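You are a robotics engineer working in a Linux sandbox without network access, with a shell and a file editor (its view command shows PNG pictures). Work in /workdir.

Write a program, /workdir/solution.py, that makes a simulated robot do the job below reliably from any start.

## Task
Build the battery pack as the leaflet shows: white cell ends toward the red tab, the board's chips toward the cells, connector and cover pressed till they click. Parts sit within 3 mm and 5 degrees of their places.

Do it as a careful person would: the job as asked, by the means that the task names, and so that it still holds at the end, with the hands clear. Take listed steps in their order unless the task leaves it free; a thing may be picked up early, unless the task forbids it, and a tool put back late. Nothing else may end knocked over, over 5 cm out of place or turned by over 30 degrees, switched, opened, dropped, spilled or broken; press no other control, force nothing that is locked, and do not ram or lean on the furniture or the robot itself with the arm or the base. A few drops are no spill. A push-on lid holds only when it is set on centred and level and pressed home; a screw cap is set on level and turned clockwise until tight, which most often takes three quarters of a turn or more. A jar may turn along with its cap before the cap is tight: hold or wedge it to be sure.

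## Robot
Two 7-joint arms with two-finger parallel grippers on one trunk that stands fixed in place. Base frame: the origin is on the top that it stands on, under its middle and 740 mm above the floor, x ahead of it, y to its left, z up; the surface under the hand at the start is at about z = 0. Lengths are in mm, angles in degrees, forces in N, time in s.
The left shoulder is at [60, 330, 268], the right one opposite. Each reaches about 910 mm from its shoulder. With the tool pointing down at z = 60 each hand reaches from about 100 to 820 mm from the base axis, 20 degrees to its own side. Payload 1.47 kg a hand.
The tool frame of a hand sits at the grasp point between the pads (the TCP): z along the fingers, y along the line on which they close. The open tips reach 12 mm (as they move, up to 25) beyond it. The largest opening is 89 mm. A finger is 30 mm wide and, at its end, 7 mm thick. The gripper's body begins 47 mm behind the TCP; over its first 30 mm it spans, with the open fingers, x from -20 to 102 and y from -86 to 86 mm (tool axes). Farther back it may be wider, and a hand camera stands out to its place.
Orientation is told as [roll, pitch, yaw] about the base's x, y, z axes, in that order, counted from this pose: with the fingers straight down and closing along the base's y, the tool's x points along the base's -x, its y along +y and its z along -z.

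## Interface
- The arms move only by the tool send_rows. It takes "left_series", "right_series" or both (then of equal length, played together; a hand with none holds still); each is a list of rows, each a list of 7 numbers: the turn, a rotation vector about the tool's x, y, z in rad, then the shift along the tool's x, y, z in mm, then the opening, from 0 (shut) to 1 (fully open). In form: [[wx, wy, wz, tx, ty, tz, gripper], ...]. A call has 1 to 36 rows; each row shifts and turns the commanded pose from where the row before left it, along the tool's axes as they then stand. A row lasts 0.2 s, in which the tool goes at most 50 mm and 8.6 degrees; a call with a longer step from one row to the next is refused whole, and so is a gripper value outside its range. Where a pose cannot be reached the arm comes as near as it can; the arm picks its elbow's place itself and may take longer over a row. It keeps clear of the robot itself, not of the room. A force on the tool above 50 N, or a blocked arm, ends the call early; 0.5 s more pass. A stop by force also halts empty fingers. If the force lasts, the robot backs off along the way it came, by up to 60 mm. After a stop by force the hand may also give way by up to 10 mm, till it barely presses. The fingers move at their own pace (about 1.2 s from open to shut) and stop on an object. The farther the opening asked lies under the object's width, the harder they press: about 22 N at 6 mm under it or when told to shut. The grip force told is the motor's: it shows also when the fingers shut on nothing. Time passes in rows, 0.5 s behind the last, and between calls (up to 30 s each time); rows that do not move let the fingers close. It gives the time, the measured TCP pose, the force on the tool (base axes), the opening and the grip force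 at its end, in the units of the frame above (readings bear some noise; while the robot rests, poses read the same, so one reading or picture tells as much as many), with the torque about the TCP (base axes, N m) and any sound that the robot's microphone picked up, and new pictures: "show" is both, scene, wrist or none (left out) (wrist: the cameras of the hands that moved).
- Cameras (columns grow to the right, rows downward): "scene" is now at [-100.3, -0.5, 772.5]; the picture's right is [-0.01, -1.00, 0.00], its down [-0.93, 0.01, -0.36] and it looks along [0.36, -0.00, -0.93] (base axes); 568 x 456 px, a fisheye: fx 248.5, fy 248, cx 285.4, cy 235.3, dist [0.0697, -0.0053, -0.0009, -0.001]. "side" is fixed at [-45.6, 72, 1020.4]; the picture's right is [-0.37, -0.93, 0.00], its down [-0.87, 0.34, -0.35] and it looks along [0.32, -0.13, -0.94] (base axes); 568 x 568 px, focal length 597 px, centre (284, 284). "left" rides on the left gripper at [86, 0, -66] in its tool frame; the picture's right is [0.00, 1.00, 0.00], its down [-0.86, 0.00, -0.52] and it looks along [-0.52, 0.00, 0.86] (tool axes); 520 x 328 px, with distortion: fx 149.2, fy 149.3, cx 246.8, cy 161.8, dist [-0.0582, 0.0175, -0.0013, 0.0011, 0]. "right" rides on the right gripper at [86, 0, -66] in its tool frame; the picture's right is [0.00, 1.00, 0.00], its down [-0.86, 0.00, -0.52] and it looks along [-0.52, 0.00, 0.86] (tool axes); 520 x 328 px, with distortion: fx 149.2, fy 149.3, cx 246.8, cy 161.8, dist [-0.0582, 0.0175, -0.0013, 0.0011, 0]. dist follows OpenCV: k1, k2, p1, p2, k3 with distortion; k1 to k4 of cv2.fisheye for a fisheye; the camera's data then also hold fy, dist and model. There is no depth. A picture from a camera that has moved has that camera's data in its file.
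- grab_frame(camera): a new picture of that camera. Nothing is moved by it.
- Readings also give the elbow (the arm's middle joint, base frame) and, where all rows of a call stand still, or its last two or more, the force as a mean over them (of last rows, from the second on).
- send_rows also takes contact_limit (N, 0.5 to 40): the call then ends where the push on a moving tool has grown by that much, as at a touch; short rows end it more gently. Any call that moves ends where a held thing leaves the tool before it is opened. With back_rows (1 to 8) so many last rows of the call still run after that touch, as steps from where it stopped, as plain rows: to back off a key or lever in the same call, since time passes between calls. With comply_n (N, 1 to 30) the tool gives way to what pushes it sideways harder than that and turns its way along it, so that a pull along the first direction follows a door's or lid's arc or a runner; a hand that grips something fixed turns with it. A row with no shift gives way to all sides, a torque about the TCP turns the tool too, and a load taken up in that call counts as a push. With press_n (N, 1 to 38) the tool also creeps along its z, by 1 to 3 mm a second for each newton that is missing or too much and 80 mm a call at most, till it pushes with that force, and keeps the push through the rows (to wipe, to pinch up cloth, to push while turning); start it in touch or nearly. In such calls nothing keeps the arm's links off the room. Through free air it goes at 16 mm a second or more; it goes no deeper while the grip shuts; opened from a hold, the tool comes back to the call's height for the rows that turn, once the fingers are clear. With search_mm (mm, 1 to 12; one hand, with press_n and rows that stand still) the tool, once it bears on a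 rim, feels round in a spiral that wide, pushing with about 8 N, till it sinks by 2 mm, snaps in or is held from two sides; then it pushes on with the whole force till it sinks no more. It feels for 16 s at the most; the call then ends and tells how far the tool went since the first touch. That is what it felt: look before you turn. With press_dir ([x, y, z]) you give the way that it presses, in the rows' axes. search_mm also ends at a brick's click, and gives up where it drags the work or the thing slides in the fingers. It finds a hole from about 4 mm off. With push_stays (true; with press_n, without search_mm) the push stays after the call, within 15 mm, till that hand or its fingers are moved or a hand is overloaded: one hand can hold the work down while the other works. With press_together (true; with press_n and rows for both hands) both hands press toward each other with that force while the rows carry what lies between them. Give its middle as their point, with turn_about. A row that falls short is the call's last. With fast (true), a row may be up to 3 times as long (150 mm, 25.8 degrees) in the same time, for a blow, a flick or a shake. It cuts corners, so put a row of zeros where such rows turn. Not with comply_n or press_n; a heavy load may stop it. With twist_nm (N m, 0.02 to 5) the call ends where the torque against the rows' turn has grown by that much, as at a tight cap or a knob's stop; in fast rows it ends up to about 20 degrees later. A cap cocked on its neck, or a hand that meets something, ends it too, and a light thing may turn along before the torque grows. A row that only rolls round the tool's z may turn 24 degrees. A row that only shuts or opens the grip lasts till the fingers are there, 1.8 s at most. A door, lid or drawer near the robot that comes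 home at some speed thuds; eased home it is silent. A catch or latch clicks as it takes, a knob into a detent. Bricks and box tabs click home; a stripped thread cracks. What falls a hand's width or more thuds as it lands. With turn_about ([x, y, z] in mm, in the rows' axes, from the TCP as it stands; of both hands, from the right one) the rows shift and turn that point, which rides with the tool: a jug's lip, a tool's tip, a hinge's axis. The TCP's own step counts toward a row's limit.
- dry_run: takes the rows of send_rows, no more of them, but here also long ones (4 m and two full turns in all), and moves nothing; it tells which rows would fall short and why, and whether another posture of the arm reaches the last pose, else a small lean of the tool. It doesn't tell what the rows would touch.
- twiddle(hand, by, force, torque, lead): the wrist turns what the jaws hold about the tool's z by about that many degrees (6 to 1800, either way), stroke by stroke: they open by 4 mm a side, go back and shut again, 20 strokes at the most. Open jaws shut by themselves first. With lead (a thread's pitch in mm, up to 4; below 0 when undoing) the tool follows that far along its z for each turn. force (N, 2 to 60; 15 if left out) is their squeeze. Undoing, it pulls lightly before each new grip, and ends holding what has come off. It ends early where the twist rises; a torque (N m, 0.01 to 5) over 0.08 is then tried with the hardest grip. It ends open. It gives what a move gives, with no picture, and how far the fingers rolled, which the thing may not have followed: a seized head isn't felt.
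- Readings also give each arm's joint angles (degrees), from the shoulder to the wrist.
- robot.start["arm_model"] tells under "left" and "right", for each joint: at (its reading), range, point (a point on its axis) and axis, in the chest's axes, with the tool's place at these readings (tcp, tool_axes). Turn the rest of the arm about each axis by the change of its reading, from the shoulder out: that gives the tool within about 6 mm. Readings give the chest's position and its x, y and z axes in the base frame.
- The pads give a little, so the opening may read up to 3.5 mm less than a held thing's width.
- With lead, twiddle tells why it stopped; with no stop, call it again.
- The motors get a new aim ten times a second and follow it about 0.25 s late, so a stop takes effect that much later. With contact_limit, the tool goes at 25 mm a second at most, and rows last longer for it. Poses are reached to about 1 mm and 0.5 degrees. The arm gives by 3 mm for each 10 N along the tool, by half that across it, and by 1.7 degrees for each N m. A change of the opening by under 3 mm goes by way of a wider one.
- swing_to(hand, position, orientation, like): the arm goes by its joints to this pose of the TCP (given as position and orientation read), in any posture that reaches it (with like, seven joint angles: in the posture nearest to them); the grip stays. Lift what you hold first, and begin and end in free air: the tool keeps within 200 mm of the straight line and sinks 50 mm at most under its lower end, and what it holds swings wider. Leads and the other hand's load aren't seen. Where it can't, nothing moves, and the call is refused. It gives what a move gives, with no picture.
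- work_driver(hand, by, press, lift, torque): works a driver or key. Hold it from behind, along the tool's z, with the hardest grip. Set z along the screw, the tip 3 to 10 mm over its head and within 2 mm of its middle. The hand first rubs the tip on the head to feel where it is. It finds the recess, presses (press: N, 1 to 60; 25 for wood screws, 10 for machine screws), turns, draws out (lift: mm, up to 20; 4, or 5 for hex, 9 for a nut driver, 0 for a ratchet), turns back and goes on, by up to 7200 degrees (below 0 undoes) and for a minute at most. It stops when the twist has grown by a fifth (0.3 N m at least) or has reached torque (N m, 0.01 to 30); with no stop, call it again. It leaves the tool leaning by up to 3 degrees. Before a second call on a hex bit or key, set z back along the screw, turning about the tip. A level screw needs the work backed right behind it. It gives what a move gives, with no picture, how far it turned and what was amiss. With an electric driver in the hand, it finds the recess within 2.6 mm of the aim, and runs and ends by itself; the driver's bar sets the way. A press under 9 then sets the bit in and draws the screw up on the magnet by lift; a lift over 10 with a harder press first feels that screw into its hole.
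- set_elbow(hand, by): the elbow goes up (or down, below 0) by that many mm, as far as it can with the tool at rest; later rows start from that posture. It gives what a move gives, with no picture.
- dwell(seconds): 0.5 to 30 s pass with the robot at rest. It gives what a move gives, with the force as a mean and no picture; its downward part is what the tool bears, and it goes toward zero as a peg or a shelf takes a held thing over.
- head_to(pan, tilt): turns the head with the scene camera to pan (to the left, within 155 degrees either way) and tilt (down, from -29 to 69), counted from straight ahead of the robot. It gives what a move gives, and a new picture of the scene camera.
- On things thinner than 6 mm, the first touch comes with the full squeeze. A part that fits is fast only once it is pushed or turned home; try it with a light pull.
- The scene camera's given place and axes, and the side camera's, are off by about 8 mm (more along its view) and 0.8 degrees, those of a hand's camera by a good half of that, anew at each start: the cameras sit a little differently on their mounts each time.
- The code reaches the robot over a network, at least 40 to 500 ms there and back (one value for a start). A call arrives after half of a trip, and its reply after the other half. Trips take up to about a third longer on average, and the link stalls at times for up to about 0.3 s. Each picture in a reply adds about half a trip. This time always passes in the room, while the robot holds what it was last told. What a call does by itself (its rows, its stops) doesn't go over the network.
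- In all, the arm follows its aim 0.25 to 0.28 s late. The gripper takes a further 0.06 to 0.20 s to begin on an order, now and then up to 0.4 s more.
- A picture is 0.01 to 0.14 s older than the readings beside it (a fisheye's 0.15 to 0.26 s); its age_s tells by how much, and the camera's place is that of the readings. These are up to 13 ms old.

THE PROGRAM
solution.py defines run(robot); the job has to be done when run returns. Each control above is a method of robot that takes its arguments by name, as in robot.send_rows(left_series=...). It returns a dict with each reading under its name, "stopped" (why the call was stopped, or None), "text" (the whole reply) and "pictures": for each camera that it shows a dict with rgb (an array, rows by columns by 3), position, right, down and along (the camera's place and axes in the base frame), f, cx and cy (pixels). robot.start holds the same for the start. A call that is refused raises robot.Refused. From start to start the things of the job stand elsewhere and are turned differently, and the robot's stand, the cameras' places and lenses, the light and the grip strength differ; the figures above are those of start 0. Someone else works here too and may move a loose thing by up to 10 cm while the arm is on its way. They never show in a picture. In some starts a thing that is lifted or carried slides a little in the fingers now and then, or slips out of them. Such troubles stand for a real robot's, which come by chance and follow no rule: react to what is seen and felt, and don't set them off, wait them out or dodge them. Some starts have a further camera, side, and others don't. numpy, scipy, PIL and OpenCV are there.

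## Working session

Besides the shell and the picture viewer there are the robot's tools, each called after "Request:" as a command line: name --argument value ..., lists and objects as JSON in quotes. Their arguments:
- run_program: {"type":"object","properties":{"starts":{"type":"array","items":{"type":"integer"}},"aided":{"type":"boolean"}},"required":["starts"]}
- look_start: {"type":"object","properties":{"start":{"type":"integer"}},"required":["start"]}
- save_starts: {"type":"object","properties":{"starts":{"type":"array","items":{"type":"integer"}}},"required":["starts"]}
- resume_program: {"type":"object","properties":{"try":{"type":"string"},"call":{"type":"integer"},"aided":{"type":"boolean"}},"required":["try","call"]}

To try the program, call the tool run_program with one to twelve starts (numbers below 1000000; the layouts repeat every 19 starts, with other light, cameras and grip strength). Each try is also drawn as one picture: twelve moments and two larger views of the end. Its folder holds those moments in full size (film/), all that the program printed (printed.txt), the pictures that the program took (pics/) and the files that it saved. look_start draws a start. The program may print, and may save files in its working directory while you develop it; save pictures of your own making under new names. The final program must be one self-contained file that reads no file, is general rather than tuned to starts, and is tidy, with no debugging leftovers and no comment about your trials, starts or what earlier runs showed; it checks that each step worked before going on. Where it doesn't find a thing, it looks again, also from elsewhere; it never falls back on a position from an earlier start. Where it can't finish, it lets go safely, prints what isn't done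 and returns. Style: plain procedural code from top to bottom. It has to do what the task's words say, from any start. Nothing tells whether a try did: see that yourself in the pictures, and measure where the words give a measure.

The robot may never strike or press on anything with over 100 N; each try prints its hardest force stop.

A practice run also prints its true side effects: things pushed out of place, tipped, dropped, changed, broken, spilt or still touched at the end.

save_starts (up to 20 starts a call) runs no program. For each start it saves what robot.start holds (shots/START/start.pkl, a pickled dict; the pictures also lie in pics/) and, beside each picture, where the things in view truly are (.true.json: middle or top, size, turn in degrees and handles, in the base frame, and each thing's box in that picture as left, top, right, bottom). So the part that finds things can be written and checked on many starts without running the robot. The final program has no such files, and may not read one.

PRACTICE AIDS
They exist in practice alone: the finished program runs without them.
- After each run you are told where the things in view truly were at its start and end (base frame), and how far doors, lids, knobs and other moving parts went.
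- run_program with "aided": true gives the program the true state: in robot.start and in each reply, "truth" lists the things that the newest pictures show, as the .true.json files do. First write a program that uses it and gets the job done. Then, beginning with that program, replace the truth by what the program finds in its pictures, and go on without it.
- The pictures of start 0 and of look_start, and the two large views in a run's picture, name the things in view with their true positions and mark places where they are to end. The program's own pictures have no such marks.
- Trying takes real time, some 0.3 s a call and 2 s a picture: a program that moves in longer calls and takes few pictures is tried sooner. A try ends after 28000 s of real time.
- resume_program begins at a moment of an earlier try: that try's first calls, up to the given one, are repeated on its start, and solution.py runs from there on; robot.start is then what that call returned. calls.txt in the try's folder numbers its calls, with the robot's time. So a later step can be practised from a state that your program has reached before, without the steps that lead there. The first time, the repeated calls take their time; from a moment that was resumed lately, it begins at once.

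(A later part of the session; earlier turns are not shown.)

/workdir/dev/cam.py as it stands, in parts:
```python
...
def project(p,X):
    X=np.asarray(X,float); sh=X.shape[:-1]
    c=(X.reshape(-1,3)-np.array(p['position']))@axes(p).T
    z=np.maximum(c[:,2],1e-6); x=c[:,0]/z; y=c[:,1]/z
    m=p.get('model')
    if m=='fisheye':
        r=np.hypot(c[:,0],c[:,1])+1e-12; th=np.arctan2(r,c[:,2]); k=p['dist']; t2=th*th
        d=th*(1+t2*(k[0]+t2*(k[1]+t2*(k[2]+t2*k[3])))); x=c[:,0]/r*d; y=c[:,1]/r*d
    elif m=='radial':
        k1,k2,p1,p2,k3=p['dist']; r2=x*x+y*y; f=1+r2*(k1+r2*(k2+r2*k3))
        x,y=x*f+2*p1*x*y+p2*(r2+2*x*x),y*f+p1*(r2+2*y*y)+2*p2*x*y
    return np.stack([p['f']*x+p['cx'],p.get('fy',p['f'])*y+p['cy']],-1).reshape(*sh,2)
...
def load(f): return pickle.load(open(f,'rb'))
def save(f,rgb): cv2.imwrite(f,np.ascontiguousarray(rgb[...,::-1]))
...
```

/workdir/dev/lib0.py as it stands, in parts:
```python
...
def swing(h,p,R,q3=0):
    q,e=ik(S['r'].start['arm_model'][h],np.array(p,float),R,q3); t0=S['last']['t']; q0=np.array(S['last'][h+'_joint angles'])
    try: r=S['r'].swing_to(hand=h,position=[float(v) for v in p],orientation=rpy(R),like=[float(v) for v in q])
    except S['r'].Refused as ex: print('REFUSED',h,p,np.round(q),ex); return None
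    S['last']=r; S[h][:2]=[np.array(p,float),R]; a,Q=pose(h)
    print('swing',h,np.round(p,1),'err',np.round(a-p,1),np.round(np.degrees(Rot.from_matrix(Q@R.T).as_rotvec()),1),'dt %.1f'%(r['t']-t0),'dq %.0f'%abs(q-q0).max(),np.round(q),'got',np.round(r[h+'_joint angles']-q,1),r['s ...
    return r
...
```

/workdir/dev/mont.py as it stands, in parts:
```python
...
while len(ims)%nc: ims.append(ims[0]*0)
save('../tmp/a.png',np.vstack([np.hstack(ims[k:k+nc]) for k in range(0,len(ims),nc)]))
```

```bash
cd /workdir; for d in runs/01[1-8]*; do echo == $d; grep -E 'MOVED|LOST|REFUSED|heard|  (lift|swung|hover) .* st [^N]|^     (contact|board|battery|conn|cover)' $d/printed.txt | cut -c1-150 | sed -e 's/local.*//' | awk '!/rel \[.* -[4-9][0-9]\.[0-9 ]\]/'; done
```

```text
== runs/011_start104
     contact plate [325.0, 153.0, 30.0] -90.0 0 [21.0, 39.0] rel [  0.1   0.2 -22.4] 
     contact plate [323.0, 80.0, 30.0] -90.0 0 [21.0, 39.0] rel [ -1.    0.5 -22.3] 
     contact plate [323.0, 6.0, 30.0] -90.0 0 [21.0, 39.0] rel [  0.6   0.1 -22.3] 
     contact plate [323.0, -68.0, 28.0] -90.0 0 [19.0, 37.0] rel [  0.5   0.3 -22.9] 
     board [347.0, 42.0, 31.0] -90.0 0 [22.0, 40.0] rel [  0.4  -0.8 -22. ] 
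     battery cell [314.0, 115.0, 39.0] -90.0 1 [30.0, 48.0] rel [  0.2   0.1 -18.2] 
     battery cell [334.0, 115.0, 41.0] -90.0 1 [32.0, 50.0] rel [  0.1   0.6 -17.5] 
  swung p [312.9, 466.9, 90.7] F [0.3, 0.0, 0.9] M [-0.02, 0.0, 0.02] w 0.0 gf 14.6 st stopped (left hand): t 191.2 stopped (left hand): the held thin
LOST C2
     battery cell [332.0, 40.0, 44.0] -90.0 7 [31.0, 57.0] rel [  0.    0.2 -14.6] 
     conn [365.0, -20.0, 26.0] -90.0 1 [17.0, 34.0] rel [  0.2  -0.1 -24.4] 
     cover [326.0, 40.0, 39.0] -90.0 0 [30.0, 49.0] rel [  0.2  -0.6 -18.8] 
   
== runs/011_start123
     contact plate [323.0, 154.0, 29.0] -90.0 0 [20.0, 38.0] rel [ -0.1   0.3 -22.4] 
     contact plate [323.0, 81.0, 30.0] -90.0 0 [21.0, 39.0] rel [  0.5   0.4 -22. ] 
     contact plate [322.0, 6.0, 30.0] -91.0 0 [20.0, 39.0] rel [ -0.3   0.  -22.8] 
     contact plate [322.0, -67.0, 30.0] -91.0 0 [21.0, 39.0] rel [ -0.5   0.1 -23.2] 
     board [347.0, 43.0, 30.0] -90.0 0 [21.0, 39.0] rel [  0.5  -0.3 -23.7] 
     battery cell [313.0, 118.0, 40.0] -90.0 0 [31.0, 49.0] rel [  0.9  -0.1 -18.6] 
     battery cell [334.0, 118.0, 41.0] -90.0 2 [31.0, 50.0] rel [  0.6   0.7 -17.3] 
     battery cell [312.0, 44.0, 41.0] -90.0 0 [32.0, 50.0] rel [ -0.8   0.  -16.9] 
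     battery cell [332.0, 43.0, 43.0] -91.0 7 [30.0, 57.0] rel [ -0.4  -0.5 -15.2] 
     conn [364.0, -16.0, 25.0] -90.0 2 [17.0, 34.0] rel [ -0.1   0.7 -25.3] 
     cover [325.0, 44.0, 41.0] -90.0 0 [31.0, 51.0] rel [ -0.7   0.3 -18. ] 
   
== runs/011_start142
     contact plate [323.0, 153.0, 29.0] -90.0 0 [20.0, 38.0] rel [  0.   -0.2 -23.1] 
     contact plate [323.0, 79.0, 29.0] -90.0 0 [20.0, 39.0] rel [ -0.4  -0.3 -23.4] 
     contact plate [322.0, 7.0, 28.0] -90.0 0 [19.0, 37.0] rel [ -0.9   0.7 -23.7] 
     contact plate [322.0, -68.0, 29.0] -90.0 0 [20.0, 38.0] rel [ -0.4   0.5 -22.5] 
     board [347.0, 42.0, 29.0] -90.0 0 [20.0, 39.0] rel [  0.1   1.1 -22.6] 
     battery cell [314.0, 118.0, 40.0] -90.0 0 [31.0, 49.0] rel [  0.4   0.2 -17.2] 
     battery cell [334.0, 116.0, 42.0] -90.0 3 [32.0, 51.0] rel [ -0.7   0.1 -17.3] 
     battery cell [312.0, 43.0, 40.0] -90.0 0 [31.0, 49.0] rel [ -0.3  -0.4 -18.3] 
     battery cell [334.0, 42.0, 43.0] -91.0 8 [30.0, 56.0] rel [ -0.3  -0.2 -14.8] 
     conn [364.0, -18.0, 26.0] -91.0 0 [17.0, 34.0] rel [  0.   -0.2 -24. ] 
     cover [324.0, 42.0, 39.0] -91.0 0 [29.0, 49.0] rel [  0.3  -1.  -18.9] 
   
== runs/011_start161
     contact plate [324.0, 155.0, 28.0] -90.0 0 [19.0, 37.0] rel [  0.3   0.4 -25.2] 
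     contact plate [322.0, 80.0, 30.0] -90.0 0 [20.0, 39.0] rel [ -0.1   0.3 -23.7] 
     contact plate [323.0, 5.0, 31.0] -90.0 0 [22.0, 40.0] rel [  0.1   0.1 -22.6] 
     contact plate [321.0, -69.0, 28.0] -90.0 0 [19.0, 37.0] rel [ -0.5   0.5 -23.5] 
     board [348.0, 43.0, 30.0] -90.0 0 [21.0, 39.0] rel [  0.    0.1 -22.4] 
  swung p [525.9, 276.6, 89.7] F [-0.1, -0.6, 0.0] M [0.05, 0.02, 0.01] w 0.0 gf 18.6 st stopped (left hand): t 153.4 stopped (left hand): the held th
LOST C0
     battery cell [332.0, 115.0, 40.0] -90.0 0 [31.0, 49.0] rel [ -0.4  -0.1 -18.4] 
     battery cell [312.0, 43.0, 39.0] -90.0 0 [30.0, 49.0] rel [ -0.2  -0.4 -18.4] 
     battery cell [331.0, 43.0, 44.0] -91.0 7 [31.0, 57.0] rel [ -1.4   0.1 -14.4] 
     conn [363.0, -18.0, 25.0] -90.0 1 [16.0, 33.0] rel [ -0.3   1.3 -24.2] 
     cover [325.0, 41.0, 40.0] -90.0 0 [30.0, 50.0] rel [  0.   -1.2 -19.6] 
   
== runs/011_start47
     contact plate [325.0, 152.0, 28.0] -90.0 0 [19.0, 37.0] rel [  1.4   0.3 -23.7] 
     contact plate [324.0, 79.0, 26.0] -90.0 0 [17.0, 35.0] rel [  0.3  -0.3 -23.8] 
     contact plate [323.0, 5.0, 28.0] -90.0 0 [19.0, 37.0] rel [  0.3   0.6 -24.1] 
LOST P3
     board [347.0, 43.0, 29.0] -90.0 0 [20.0, 38.0] rel [ -0.1  -0.2 -22.3] 
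     battery cell [314.0, 117.0, 39.0] -90.0 0 [30.0, 48.0] rel [  0.5   0.  -18.2] 
     battery cell [334.0, 116.0, 39.0] -90.0 1 [30.0, 48.0] rel [  0.2  -0.3 -18.8] 
     battery cell [314.0, 44.0, 39.0] -90.0 0 [30.0, 48.0] rel [ -0.9   0.3 -19.4] 
     battery cell [332.0, 42.0, 42.0] -91.0 8 [29.0, 56.0] rel [ -0.7   0.  -14.9] 
     conn [366.0, -17.0, 24.0] -91.0 1 [15.0, 32.0] rel [  0.6   1.  -24.4] 
   
     cover [328.0, 42.0, 40.0] -90.0 0 [30.0, 49.0] rel [  0.3  -2.2 -18.9] 
   
== runs/011_start66
     contact plate [324.0, 155.0, 29.0] -90.0 0 [20.0, 38.0] rel [  0.5  -0.1 -23.8] 
     contact plate [323.0, 79.0, 29.0] -90.0 0 [20.0, 38.0] rel [ -0.1   0.4 -22.6] 
     contact plate [322.0, 6.0, 30.0] -90.0 0 [21.0, 39.0] rel [ -0.3   0.3 -22.2] 
     contact plate [321.0, -69.0, 28.0] -90.0 0 [19.0, 38.0] rel [ -0.7   0.3 -23.5] 
     board [347.0, 45.0, 29.0] -90.0 0 [20.0, 38.0] rel [  0.3   1.2 -23.5] 
     battery cell [313.0, 117.0, 40.0] -90.0 0 [31.0, 49.0] rel [  0.8   0.6 -18.3] 
     battery cell [333.0, 117.0, 40.0] -90.0 0 [31.0, 49.0] rel [  0.2   0.1 -18.2] 
     battery cell [312.0, 42.0, 39.0] -90.0 1 [30.0, 48.0] rel [  0.7  -0.3 -18.6] 
     battery cell [334.0, 43.0, 42.0] -91.0 8 [28.0, 55.0] rel [  0.7   0.  -14.3] 
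     conn [363.0, -18.0, 25.0] -90.0 1 [17.0, 34.0] rel [ -0.1   0.2 -26.2] 
   
     cover [325.0, 43.0, 38.0] -90.0 0 [28.0, 48.0] rel [ -0.1  -0.4 -19.7] 
   
== runs/011_start85
  swung p [325.9, 133.3, 94.8] F [-1.3, -0.5, -0.4] M [-0.05, -0.12, -0.01] w 0.0 gf 23.0 st stopped (right hand) t 19.3 stopped (right hand): the hel
LOST P0
     contact plate [323.0, 80.0, 26.0] -90.0 0 [17.0, 36.0] rel [  0.8   0.2 -25.8] 
     contact plate [320.0, 4.0, 29.0] -90.0 0 [20.0, 39.0] rel [  1.    0.2 -23.9] 
     contact plate [322.0, -72.0, 29.0] -90.0 0 [20.0, 38.0] rel [ -0.2  -0.4 -23.1] 
     board [345.0, 40.0, 28.0] -90.0 0 [19.0, 37.0] rel [ -0.5  -0.1 -22.9] 
     battery cell [312.0, 117.0, 39.0] -90.0 1 [29.0, 48.0] rel [ -0.6   0.5 -19.1] 
     battery cell [332.0, 118.0, 41.0] -90.0 1 [32.0, 50.0] rel [ -0.5   0.4 -18.3] 
     battery cell [313.0, 43.0, 42.0] -90.0 2 [32.0, 51.0] rel [  0.8  -0.3 -18.1] 
     battery cell [333.0, 43.0, 42.0] -90.0 7 [29.0, 54.0] rel [  0.5  -0.5 -14.6] 
  swung p [363.4, -17.6, 90.2] F [0.0, 0.0, 0.3] M [0.0, 0.02, 0.0] w 0.1 gf 22.2 st stopped (right hand) t 231.2 stopped (right hand): the held thing
LOST K
     cover [325.0, 44.0, 40.0] -90.0 0 [30.0, 50.0] rel [  0.3   0.1 -18. ] 
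   
== runs/011_start9
     contact plate [323.0, 153.0, 27.0] -91.0 0 [18.0, 36.0] rel [ -0.2   0.  -24.8] 
     contact plate [324.0, 79.0, 29.0] -90.0 0 [20.0, 38.0] rel [  0.5  -0.5 -23.4] 
  hover p [322.8, 5.8, 52.1] F [0.5, 1.3, 0.5] M [-0.02, 0.01, -0.04] w 0.0 gf 22.9 st stopped in row 1 (ri t 74.4 []
LOST P2
     contact plate [322.0, -69.0, 30.0] -90.0 0 [21.0, 39.0] rel [  0.2  -0.3 -22.9] 
     board [347.0, 42.0, 29.0] -90.0 0 [20.0, 38.0] rel [ -0.2  -0.2 -23.1] 
     battery cell [313.0, 116.0, 39.0] -90.0 1 [29.0, 48.0] rel [  0.2  -0.5 -18.8] 
     battery cell [334.0, 116.0, 39.0] -90.0 1 [30.0, 49.0] rel [  0.7  -0.4 -18.9] 
     battery cell [312.0, 43.0, 40.0] -90.0 1 [31.0, 50.0] rel [ -0.8  -0.3 -18.7] 
     battery cell [333.0, 43.0, 43.0] -90.0 7 [30.0, 56.0] rel [  0.1   0.2 -14.8] 
     conn [364.0, -17.0, 22.0] -90.0 0 [14.0, 31.0] rel [  0.7   0.7 -27.7] 
   
     cover [325.0, 43.0, 40.0] -90.0 0 [30.0, 50.0] rel [  0.    0.1 -18.5] 
   
```

```bash
cd /workdir/dev; export OMP_NUM_THREADS=1; python3 - <<'E'
from cam import *
import glob
rows=[]
for run,pt in (('47',[324,-122,3]),('85',[295,-140,5])):
    ims=[]
    for f in sorted(glob.glob(f'../runs/011_start{run}/*.pkl')):
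        d=load(f); p=d['pic']
        if not any(o['name']=='contact plate' and np.hypot(o['centre'][0]-pt[0],o['centre'][1]-pt[1])<5 for o in d['truth']): continue
        uv=project(p,pt); h,w=p['rgb'].shape[:2]
        if not(20<uv[0]<w-20 and 10<uv[1]<h-10): continue
        dist=np.linalg.norm(np.array(p['position'])-pt)
        im=cv2.resize(cv2.getRectSubPix(np.ascontiguousarray(p['rgb']),(90,70),tuple(map(float,uv))),None,fx=4,fy=4,interpolation=cv2.INTER_CUBIC); cv2.putText(im,f.split('/')[-1]+' %d'%dist,(5,15),0,.5,(255,255,0)); ims.append((dist if 's.' not in f else 0,im))
        o=[o for o in d['truth'] if o['name']=='contact plate' and np.hypot(o['centre'][0]-pt[0],o['centre'][1]-pt[1])<5][0]
    print(o)
    ims.sort(key=lambda a:a[0]); rows.append(np.hstack([i for _,i in ims[:5]]))
save('../tmp/a.png',np.vstack(rows))
m=load('../shots/9/start.pkl')['arm_model']
for h in m: print(h,{k:np.round(v,1).tolist() for k,v in m[h].items()})
E
```

```text
{'name': 'contact plate', 'centre': [324.0, -122.0, 4.0], 'size': [3.0, 40.0, 18.0], 'yaw': 107.0, 'tilt': 80, 'foot_top_z': [0.0, 7.0]}
{'name': 'contact plate', 'centre': [295.0, -140.0, 5.0], 'size': [3.0, 40.0, 18.0], 'yaw': 107.0, 'tilt': 115, 'foot_top_z': [0.0, 10.0]}Traceback (most recent call last):
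  File "<stdin>", line 18, in <module>
    return _wrapfunc(a, 'round', decimals=decimals, out=out)
    return _wrapit(obj, method, *args, **kwds)
    result = getattr(arr, method)(*args, **kwds)
numpy._core._exceptions._UFuncOutputCastingError: Cannot cast ufunc 'multiply' output from dtype('float64') to dtype('bool') with casting rule 'same_kind'
```

View /workdir/tmp/a.png

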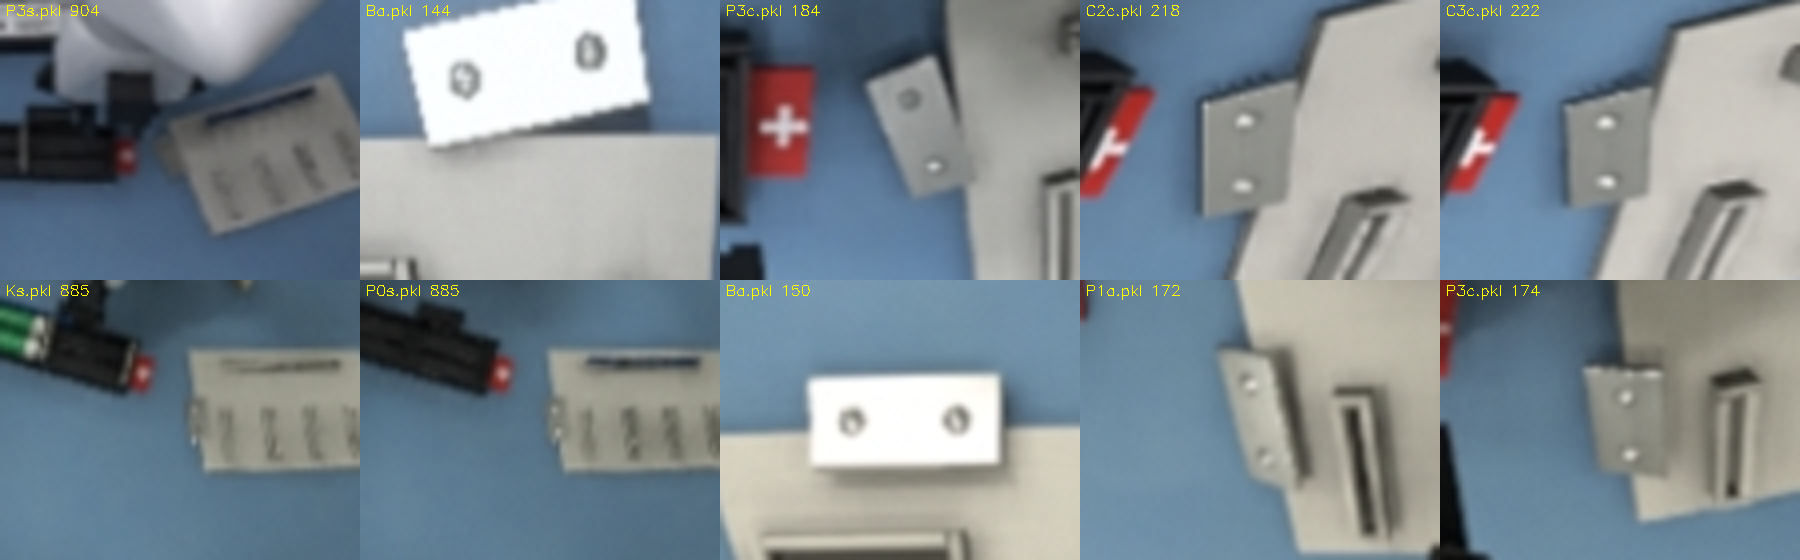

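```bash
cd /workdir/dev; export OMP_NUM_THREADS=1; python3 - <<'E'
from cam import *
import glob
for s in (9,0):
  m=load(f'../shots/{s}/start.pkl')['arm_model']
  for h in m: print(h,m[h]) if s==9 else print(h,m[h]['range'])
for s in range(19):
    T={}
    for f in glob.glob(f'../shots/{s}/pics/*.true.json'):
        d=json.load(open(f)); d=d if isinstance(d,list) else d.get('things',d)
        for o in d: T[(o['name'],tuple(o['centre']))]=o
    f=lambda n:' '.join('(%d,%d|%d%s)'%(o['centre'][0],o['centre'][1],o['yaw'],'T' if o['centre'][2]>10 and n=='battery cell' else '') for o in T.values() if o['name']==n)
    print(s,'S',f('battery shell'),'V',f('battery cover'),'H',f('slotted plate holder'),'K',f('connector block'),'R',f('ribbed cell holder'),'L',f('leaflet'),'\n    C',f('battery cell'))
E
```

```text
left {'at': [35.85, -27.37, -16.93, 129.12, -7.88, 77.34, -157.53], 'range': [[-175.0, 175.0], [-116.0, 118.0], [-175.0, 175.0], [-3.0, 181.0], [-175.0, 175.0], [-95.0, 178.0], [-175.0, 175.0]], 'point': [[60.0, 330.0, 0.0], [60.0, 330.0, 0.0], [-49.2, 408.9, 260.2], [-4.1, 395.2, 283.3], [324.3, 270.9, 283.2], [324.3, 270.9, 283.2], [394.6, 241.9, 186.2]], 'axis': [[0.0, 0.0, -1.0], [0.5857, 0.8105, 0.0], [0.3727, -0.2693, -0.888], [0.3507, 0.9269, -0.1339], [-0.9017, 0.3728, 0.2191], [0.3821, 0.9241, -0.0001], [0.0, 0.0001, 1.0]], 'slides': [False, False, False, False, False, False, False], 'tcp': [394.6, 241.8, 36.4], 'tool_axes': [[-1.0, -0.0001, 0.0], [-0.0001, 1.0, -0.0001], [0.0, -0.0001, -1.0]]}
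right {'at': [57.56, -22.02, -20.25, 125.4, -7.69, 75.52, -139.39], 'range': [[-175.0, 175.0], [-116.0, 118.0], [-175.0, 175.0], [-3.0, 181.0], [-175.0, 175.0], [-95.0, 178.0], [-175.0, 175.0]], 'point': [[60.0, -330.0, 0.0], [60.0, -330.0, 0.0], [1.1, -422.7, 271.7], [40.9, -393.9, 290.1], [313.9, -173.4, 278.8], [313.9, -173.4, 278.8], [371.6, -123.9, 181.8]], 'axis': [[0.0, 0.0, 1.0], [-0.844, 0.5363, 0.0], [-0.2011, -0.3165, 0.927], [-0.6198, 0.774, 0.1298], [0.7348, 0.6304, -0.2502], [-0.6511, 0.759, 0.0003], [-0.0003, 0.0001, -1.0]], 'slides': [False, False, False, False, False, False, False], 'tcp': [371.5, -123.9, 32.0], 'tool_axes': [[-1.0, -0.0003, 0.0003], [-0.0003, 1.0, 0.0001], [-0.0003, 0.0001, -1.0]]}
left [[-175.0, 175.0], [-116.0, 118.0], [-175.0, 175.0], [-3.0, 181.0], [-175.0, 175.0], [-95.0, 178.0], [-175.0, 175.0]]
right [[-175.0, 175.0], [-116.0, 118.0], [-175.0, 175.0], [-3.0, 181.0], [-175.0, 175.0], [-95.0, 178.0], [-175.0, 175.0]]
0 S (148,-143|6) V (465,-108|-90) H (364,-396|-97) K (381,-246|38) R  L (610,-89|-91) 
    C (495,131|122) (368,-108|-176) (173,16|141) (254,53|57) (320,-15|100) (539,158|167)
1 S (304,-126|-99) V (431,-138|-93) H (380,-369|-95) K (232,-399|-148) R  L (579,-108|-90) 
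    C (112,15|-136) (196,256|138) (402,320|152) (161,142|-149) (436,32|170) (468,118|101)
2 S (372,-119|-96) V (472,-97|-92) H  K (276,-198|-123) R (370,152|-90) L (622,-126|-88) 
    C (221,-78|46) (250,43|-56) (190,220|45) (488,162|4) (480,291|172) (293,341|-32)
3 S (373,4|-94) V (470,42|-92) H  K (539,-230|-50) R (370,302|-90) L (618,30|-91) 
    C (376,186|174) (238,154|-108) (634,347|134) (400,433|55) (295,37|83) (528,318|-172)
4 S (352,16|-95) V (472,-11|-93) H  K (189,-94|109) R (370,252|-90) L (629,-8|-90) 
    C (154,198|-122) (229,140|91) (503,311|-170) (486,163|-138) (254,22|8) (418,207|-90T)
5 S (265,-27|-93) V (356,-19|-89) H  K (18,-118|-145) R (270,252|-90) L (516,-32|-88) 
    C (166,116|-50) (384,279|-34) (309,347|51T) (164,0|61) (76,182|75) (15,159|81)
6 S (351,-24|-87) V (440,-52|-89) H (358,-282|-87) K (164,-173|142) R  L (617,15|-88) 
    C (368,413|-58) (254,-71|-81) (218,123|96) (431,225|135T) (285,333|-29T) (135,197|-134)
7 S (201,-67|-90) V (298,-99|-94) H (252,-343|-76) K (120,78|156) R  L (468,-111|-92) 
    C (98,-7|11) (63,-165|-35) (315,364|153) (202,81|-157) (377,201|-28) (7,99|-129)
8 S (318,-9|-86) V (418,9|-86) H (336,-301|-109) K (208,-242|-60) R  L (570,-61|-91) 
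    C (202,217|79) (398,392|-96) (440,209|-106) (111,72|-38) (503,349|-35) (201,-75|-5)
9 S (336,34|-90) V (457,29|-86) H (330,-219|-73) K (479,-363|159) R (370,302|-90) L  
    C (378,210|-112T) (227,151|-74) (310,470|-59) (176,251|-147) (258,378|101) (526,277|-71)
10 S (218,-85|74) V (378,-85|95) H (365,-343|-73) K (217,-282|54) R (320,202|-90) L  
    C (459,326|-37) (498,237|-19) (108,206|-71) (184,119|57) (324,212|102T) (246,321|-6)
11 S (173,133|-69) V (472,-110|-92) H  K (139,-169|165) R (370,152|-90) L (624,-123|-89) 
    C (552,281|62) (383,-184|-98) (360,153|-69T) (246,-153|-117) (366,300|33) (294,-11|-90)
12 S (158,75|75) V (415,42|-90) H  K (232,-116|132) R (356,298|-91) L (566,96|-87) 
    C (215,324|-132) (306,129|-126) (295,-15|5) (329,359|85T) (430,434|-65) (181,417|-103)
13 S (208,96|-136) V (384,92|-95) H  K (226,-169|131) R (320,352|-90) L (569,67|-88) 
    C (353,356|121T) (519,379|-35) (437,326|28) (269,221|-145) (165,389|-11) (48,229|62)
14 S (351,-16|-90) V (445,2|-96) H  K (273,69|-6) R (374,241|-85) L (604,7|-92) 
    C (463,418|-74) (390,387|-140) (137,146|-159) (232,116|17) (491,184|59) (345,286|95T)
15 S (302,-42|-84) V (201,-23|93) H (336,-306|-111) K (166,-205|73) R  L (629,-8|-90) 
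    C (179,148|79) (481,-18|61) (398,4|-125) (158,373|50) (470,274|111) (94,222|-127)
16 S (364,10|-96) V (472,-3|-91) H (387,-247|-94) K (236,-347|-117) R (370,252|-90) L  
    C (205,106|-11) (289,436|116) (212,231|-94) (169,-16|76) (485,235|-92) (440,382|46)
17 S (323,15|-91) V (410,36|-89) H  K (149,-50|-156) R (320,302|-90) L (565,51|-90) 
    C (72,131|-35) (110,419|177) (537,372|-1) (116,68|11) (222,74|-86) (455,349|58)
18 S (301,-157|-86) V (408,-85|-91) H (339,-397|-83) K (213,-310|59) R  L (558,-149|-89) 
    C (79,101|-128) (308,312|156) (436,148|101) (212,166|-108) (78,-60|-55) (183,-175|-54)
```

```bash
mkdir -p /workdir/dev/src; cd /workdir/dev/src; cat > a_core.py <<'E'
"""Build the battery pack: four contact plates, the board, six cells, the connector, the cover.

Lengths are in mm and angles in degrees. A pose is a 4 x 4 matrix in the base frame.
"""
import itertools
import math

import cv2
import numpy as np
from scipy.ndimage import map_coordinates
from scipy.optimize import least_squares
from scipy.spatial.transform import Rotation

# ---------------------------------------------------------------- what is known beforehand

HANDS = ('right', 'left')
OTHER = {'left': 'right', 'right': 'left'}
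SIDE = {'left': 1, 'right': -1}

# A thing's frame lies in its middle, with x along its length and z up as it is built in.
SIZE = {'shell': (234.4, 51.4, 12), 'cover': (240, 56, 19), 'holder': (170, 115, 4), 'rack': (180, 140, 8),
        'plate': (40, 3, 18), 'board': (110, 2, 18), 'cell': (65, 18, 18), 'connector': (36, 10, 16)}

# The right arm; the left one is its mirror image. Spheres are (link, x, y, z, radius).
SHOULDER = np.array([60., -330., 268.])
UPPER_ARM, FOREARM, WRIST_OFFSET, TOOL_LENGTH = (52.5, 0, 293), (-77.5, 0, 342.5), 76, 247
JOINT_RANGE = np.array([[-165, -105, -165, 30, -165, -85, -162], [165, 108, 165, 175, 165, 168, 162]])
ARM_SPHERES = np.array(
    [(0, 0, y, 0, 55) for y in (-40, 40)] + [(0, 0, 0, z, 62) for z in (90, 180, 260)]
    + [(1, 0, y, 0, 58) for y in (-65, 0, 65)] + [(1, -70, y, 50, 52) for y in (-65, 0, 65)]
    + [(1, -77, 0, z, 48) for z in (130, 200, 270)] + [(2, 0, y, 0, 48) for y in (-42, 0, 42)]
    + [(3, 0, 0, z, 45) for z in (-255, -200, -150)], float)
MIRROR = np.diag([1., -1., 1., 1.])
DOWN = np.diag([-1., 1., -1., 1.])
HOVER = 78

# ---------------------------------------------------------------- what is found out on the way

NOW = {}      # the robot and its last reply
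AIM = {}      # for each hand, the pose last asked for
OPENING = {}  # for each hand, the opening last asked for
HELD = {}     # for each hand that holds something, the thing and its pose in the tool frame
THINGS = []   # each with its kind and pose
ROOM = {}     # the walls and the leaflet


# ---------------------------------------------------------------- poses

def shift(x=0., y=0., z=0.):
    pose = np.eye(4)
    pose[:3, 3] = x, y, z
    return pose


def turn(axis, degrees):
    """The turn about the x, y or z axis; an array of angles gives an array of poses."""
    angle = np.radians(degrees)
    i, j = {'x': (1, 2), 'y': (2, 0), 'z': (0, 1)}[axis]
    pose = np.zeros(np.shape(angle) + (4, 4)) + np.eye(4)
    pose[..., i, i] = pose[..., j, j] = np.cos(angle)
    pose[..., j, i] = np.sin(angle)
    pose[..., i, j] = -np.sin(angle)
    return pose


def twist(vector, offset=(0, 0, 0)):
    """The pose made of a rotation vector in degrees and an offset."""
    pose = shift(*offset)
    pose[:3, :3] = Rotation.from_rotvec(vector, degrees=True).as_matrix()
    return pose


def level(x, y, z, yaw):
    return shift(x, y, z) @ turn('z', yaw)


def inverse(pose):
    return np.linalg.inv(pose)


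def apply(pose, points):
    return np.asarray(points, float) @ pose[:3, :3].T + pose[:3, 3]


def heading(vector):
    return math.degrees(math.atan2(vector[1], vector[0]))


def wrap(degrees):
    return (degrees + 180) % 360 - 180


def turn_between(first, second):
    """The rotation vector in degrees, about the first pose's axes, that leads to the second."""
    return Rotation.from_matrix(first[:3, :3].T @ second[:3, :3]).as_rotvec(degrees=True)


def apart(first, second):
    return float(np.linalg.norm(first[:3, 3] - second[:3, 3]))


def at_height(pose, z):
    return shift(z=z - pose[2, 3]) @ pose


# ---------------------------------------------------------------- the arms' geometry

def links(hand, postures):
    """The poses of upper arm, forearm, wrist and tool for an array of postures."""
    q = np.atleast_2d(postures).T
    upper = shift(*SHOULDER) @ turn('z', q[0]) @ turn('y', q[1]) @ turn('z', q[2])
    fore = upper @ shift(*UPPER_ARM) @ turn('y', q[3])
    wrist = fore @ shift(*FOREARM) @ turn('z', q[4]) @ turn('y', q[5])
    tool = wrist @ shift(-WRIST_OFFSET, 0, TOOL_LENGTH) @ turn('z', q[6] + 180)
    frames = np.stack([upper, fore, wrist, tool], 1)
    return MIRROR @ frames @ MIRROR if hand == 'left' else frames


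def postures_for(hand, pose, rolls=None):
    """The postures that reach a pose: four for each angle of the last joint, NaN where there is none."""
    pose = shift(*-SHOULDER) @ (MIRROR @ pose @ MIRROR if hand == 'left' else pose)
    flange = pose[:3, 3] - TOOL_LENGTH * pose[:3, 2]
    if rolls is None:
        rolls = wrap(np.arange(0, 360, 6) - heading(pose[:3, :3].T @ (flange * [1, 1, 0])) * -1)
    wrist = (pose @ turn('z', -rolls - 180))[:, :3, :3]
    centre = flange + WRIST_OFFSET * wrist[:, :, 0]
    upper, fore = np.linalg.norm(UPPER_ARM), np.linalg.norm(FOREARM)
    bent = math.atan2(UPPER_ARM[0], UPPER_ARM[2]) - math.atan2(FOREARM[0], FOREARM[2])
    found = []
    with np.errstate(invalid='ignore', divide='ignore'):
        elbow = np.degrees(np.arccos((np.sum(centre ** 2, 1) - upper ** 2 - fore ** 2) / (2 * upper * fore)) + bent)
        unbend = turn('y', -elbow)[:, :3, :3]
        local = unbend @ UPPER_ARM + FOREARM
        hinge = wrist[:, :, 1]
        radial = centre - hinge * np.sum(centre * hinge, 1)[:, None]
        length = np.linalg.norm(radial, axis=1)[:, None]
        cosine = local[:, 2:] / length
        for bend, lean in itertools.product((1, -1), (1, -1)):
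            along = (cosine * radial + bend * np.sqrt(1 - cosine ** 2) * np.cross(hinge, radial)) / length
            across = (centre - local[:, 2:] * along) / local[:, :1]
            forearm = np.stack([across, np.cross(along, across), along], 2)
            a, b = forearm @ unbend, forearm.transpose(0, 2, 1) @ wrist
            q = np.degrees([np.arctan2(lean * a[:, 1, 2], lean * a[:, 0, 2]), lean * np.arccos(a[:, 2, 2]),
                            np.arctan2(lean * a[:, 2, 1], -lean * a[:, 2, 0]), np.radians(elbow),
                            np.arctan2(-b[:, 0, 1], b[:, 1, 1]), np.arctan2(-b[:, 2, 0], b[:, 2, 2]),
                            np.radians(rolls)])
            found.append(q.T)
    return np.vstack(found)


def in_range(postures):
    return np.all((postures >= JOINT_RANGE[0]) & (postures <= JOINT_RANGE[1]), -1)


def tip_reach(opening):
    """How far the fingertips lie beyond the TCP."""
    return float(np.interp(opening, (0, 13, 27, 44, 67, 89), (24.4, 25.1, 25.2, 23.6, 19.7, 12.3)))


def hand_spheres(opening):
    """The fingers, the gripper's body and the camera as spheres (x, y, z, radius) in the tool frame."""
    tip, half = tip_reach(opening), opening / 2
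    spheres = [(x, side * (half + y), tip - z, 1.5) for side in (1, -1) for x in (-13.5, -7, 0, 7, 13.5)
               for y, z in ((1.5, 1.5), (5.5, 1.5), (6, 10), (11, 22))]
    spheres += [(x, side * (half + 12), tip - 42, 10) for side in (1, -1) for x in (-7, 7)]
    spheres += [(0, side * (half / 1.5 + 36), -62, 20) for side in (1, -1)]
    spheres += [(0, y, -105, 38) for y in (-22, 22)] + [(80, y, -72, 25) for y in (-20, 20)] + [(50, 0, -100, 28)]
    return np.array(spheres, float)


def box_spheres(size):
    """Small spheres along the edges of a box."""
    x, y, z = np.array(size) / 2
    return np.array([(a, b, c, 0.5) for a in np.linspace(-x, x, int(x / 10) + 2) for b in (-y, y) for c in (-z, z)])


def box_gap(points, pose, size):
    beyond = np.abs((points - pose[:3, 3]) @ pose[:3, :3]) - np.array(size) / 2
    return np.linalg.norm(np.maximum(beyond, 0), axis=-1) + np.minimum(beyond.max(-1), 0)


def boxes_of(thing):
    """The boxes (pose, size) that a thing fills."""
    pose = thing['pose']
    boxes = [(pose, SIZE[thing['kind']])]
    if thing['kind'] == 'shell':
        boxes += [(pose @ shift(60, 36.2, -2.2), (41.4, 21, 7.6)), (pose @ shift(125.5, 0, -5), (17, 30, 2))]
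    if thing['kind'] == 'holder':
        boxes += [(pose @ shift(x, -22, 5), (9, 46, 6)) for x in (-60, -20, 20, 60)]
        boxes += [(pose @ shift(0, 40, 5), (116, 8, 6))]
    return boxes


def table_gap(points, radii, skip=()):
    """The gap between spheres and the table with all that lies on it."""
    gap = points[..., 2].copy()
    low = points[..., 2] - radii < 70
    near, least = points[low], gap[low]
    for thing in THINGS:
        if not any(thing is other for other in skip):
            for pose, size in boxes_of(thing):
                least = np.minimum(least, box_gap(near, pose, size))
    gap[low] = least
    return gap - radii


def room_gap(points, radii):
    """The gap between spheres and the walls and the leaflet."""
    depth, across, z = np.moveaxis(apply(inverse(ROOM['leaflet']), points), -1, 0)
    beyond = np.stack([0.454 * z - 0.891 * depth, np.abs(across) - ROOM['leaflet width'] / 2, z - 270], -1)
    leaflet = np.linalg.norm(np.maximum(beyond, 0), axis=-1) + np.minimum(beyond.max(-1), 0)
    return np.minimum(leaflet, np.minimum(points[..., 1] - ROOM['right'], ROOM['front'] - points[..., 0])) - radii


def body_gap(points, radii):
    """The gap between spheres and the trunk and the arms' columns."""
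    x, y, z = np.moveaxis(points, -1, 0)
    gaps = [np.hypot(np.hypot(x - SHOULDER[0], np.abs(y) + SHOULDER[1]), np.maximum(z - SHOULDER[2], 0)) - 62,
            np.hypot(x, y) - 30, np.hypot(np.maximum(np.hypot(x, y) - 50, 0), np.maximum(z - 15, 0))]
    return np.min(gaps, 0) - radii


def arm_spheres(hand, postures, opening, load=None):
    """The centres and radii of the spheres that stand for an arm, its hand and what it holds."""
    tool = hand_spheres(opening)
    if load is not None:
        edges = box_spheres(SIZE[load[0]['kind']])
        tool = np.vstack([tool, np.c_[apply(load[1], edges[:, :3]), edges[:, 3]]])
    spheres = np.vstack([ARM_SPHERES, np.c_[np.full(len(tool), 3), tool]])
    frames = links(hand, postures)[:, spheres[:, 0].astype(int)]
    return np.einsum('nkij,kj->nki', frames[..., :3, :3], spheres[:, 1:4]) + frames[..., :3, 3], spheres[:, 4]


def posture_of(hand):
    return np.array(NOW['reply'][hand + '_joint angles'], float)


def gaps_of(hand, postures, opening, load=None, other=None):
    """For each posture, the least gaps to the room, to the robot itself and to the table's things."""
    points, radii = arm_spheres(hand, postures, opening, load)
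    large = radii > 15
    body = body_gap(points[:, 11:], radii[11:]).min(1)
    if other is not None:
        others, sizes = arm_spheres(OTHER[hand], other, OPENING[OTHER[hand]])
        distance = np.linalg.norm(points[:, large, None] - others[0, sizes > 9], axis=-1)
        body = np.minimum(body, (distance - radii[large, None] - sizes[sizes > 9]).min((1, 2)))
    skip = [thing for thing, _ in HELD.values()] + ([load[0]] if load else [])
    return np.stack([room_gap(points, radii).min(1), body, table_gap(points, radii, skip).min(1)], 1)
E
cd ..; cat > tk.py <<'E'
import pickle,time
exec(open('src/a_core.py').read())
np.set_printoptions(linewidth=200,precision=1,suppress=True)
def tool(r,h):
    T=shift(*r[h+'_position']); T[:3,:3]=Rotation.from_euler('xyz',r[h+'_orientation'],degrees=True).as_matrix(); return T@DOWN
for s in range(0,19,3):
    r=pickle.load(open(f'../shots/{s}/start.pkl','rb'))
    for h in HANDS:
        q=np.array(r[h+'_joint angles']); T=links(h,q)[0,3]; W=tool(r,h)
        Q=postures_for(h,T,q[6:7]); print(s,h,T[:3,3]-W[:3,3],turn_between(T,W),np.nanmin(abs(Q-q).max(1)))
t=time.time(); T=level(300,-200,40,-163)@DOWN; Q=postures_for('right',T); print(time.time()-t); Q=Q[in_range(Q)]; print(Q[np.argsort(abs(Q[:,2])+abs(Q[:,4]))[:4]]); print(abs(links('right',Q)[:,3]-T).max())
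T=level(300,200,40,100)@DOWN; Q=postures_for('left',T);Q=Q[in_range(Q)]; print(Q[np.argsort(abs(Q[:,2])+abs(Q[:,4]))[:4]])
for r in (130,160,190,220):
    T=level(60+r,-330,30,180)@DOWN; Q=postures_for('right',T); Q=Q[in_range(Q)]; print(r,len(Q)); print(Q[np.argsort(abs(Q[:,2])+abs(Q[:,4]))[:3]])
E
python3 tk.py
```

```text
0 right [-0.2 -0.2 -0. ] [0. 0. 0.] 2.842170943040401e-14
0 left [ 0.2  0.2 -0. ] [-0.1 -0.   0. ] 1.0302869668521453e-13
3 right [ 0.  -0.2 -0.7] [-0.  -0.1 -0. ] 4.263256414560601e-14
3 left [ 0.1  0.  -0.1] [-0.  -0.   0.1] 3.197442310920451e-14
6 right [-0.1 -0.4 -0.3] [-0.1  0.   0. ] 2.1316282072803006e-14
6 left [ 0.1 -0.   0.1] [ 0.   0.  -0.1] 1.0302869668521453e-13
9 right [-0.2  0.6 -0.3] [-0.   0.   0.1] 2.1316282072803006e-14
9 left [ 0.  -0.3  0.2] [-0.   0.1 -0. ] 2.842170943040401e-14
12 right [-0.  -0.6 -0.1] [ 0.  -0.  -0.1] 3.907985046680551e-14
12 left [ 0.2  0.2 -0.6] [-0. -0.  0.] 3.197442310920451e-14
15 right [ 0.1 -0.1 -0.4] [ 0.1 -0.1  0. ] 4.263256414560601e-14
15 left [ 0.4 -0.1  0. ] [-0.1  0.   0. ] 7.993605777301127e-14
18 right [-0.4 -0.2 -0. ] [ 0.  0. -0.] 3.552713678800501e-14
18 left [ 0.1 -0.3 -0.1] [-0.   0.1  0. ] 3.552713678800501e-14
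0.0016865730285644531
[[ 30.9 -13.5  -2.9 168.6  -1.6  24.9  12.6]
 [ 17.6 -13.8  12.8 168.6   7.1  25.    6.6]
 [ 44.1 -14.1 -18.5 168.5 -10.4  25.2  18.6]
 [  5.  -14.8  27.7 168.3  15.9  25.7   0.6]]
6.536993168992922e-13
[[ 30.9 -13.5  -2.9 168.6  -1.6  24.9 -50.4]
 [ 17.6 -13.8  12.8 168.6   7.1  25.  -56.4]
 [ 44.1 -14.1 -18.5 168.5 -10.4  25.2 -44.4]
 [  5.  -14.8  27.7 168.3  15.9  25.7 -62.4]]
130 36
[[ -81.2  -30.    58.4  174.  -129.5  -33.5  108. ]
 [  81.2  -30.   -58.4  174.   129.5  -33.5 -108. ]
 [ -77.5  -26.3   55.9  172.9 -134.2  -30.8  114. ]]
160 52
[[-102.1  -78.7   84.1  174.   -97.1  -79.4   84. ]
 [ 102.1  -78.7  -84.1  174.    97.1  -79.4  -84. ]
 [ -98.7  -55.    77.8  172.6 -107.1  -56.9   90. ]]
190 48
[[-103.5  -68.    84.5  167.3 -100.3  -69.8   90. ]
 [ 103.5  -68.   -84.5  167.3  100.3  -69.8  -90. ]
 [-101.6  -49.7   82.1  165.9 -109.   -53.    96. ]]
220 56
[[ 43.3 -35.1 -62.2 175.  -56.3  37.7  36. ]
 [-43.3 -35.1  62.2 175.   56.3  37.7 -36. ]
 [ 50.2 -44.  -71.4 173.7 -65.5  46.3  42. ]]
```

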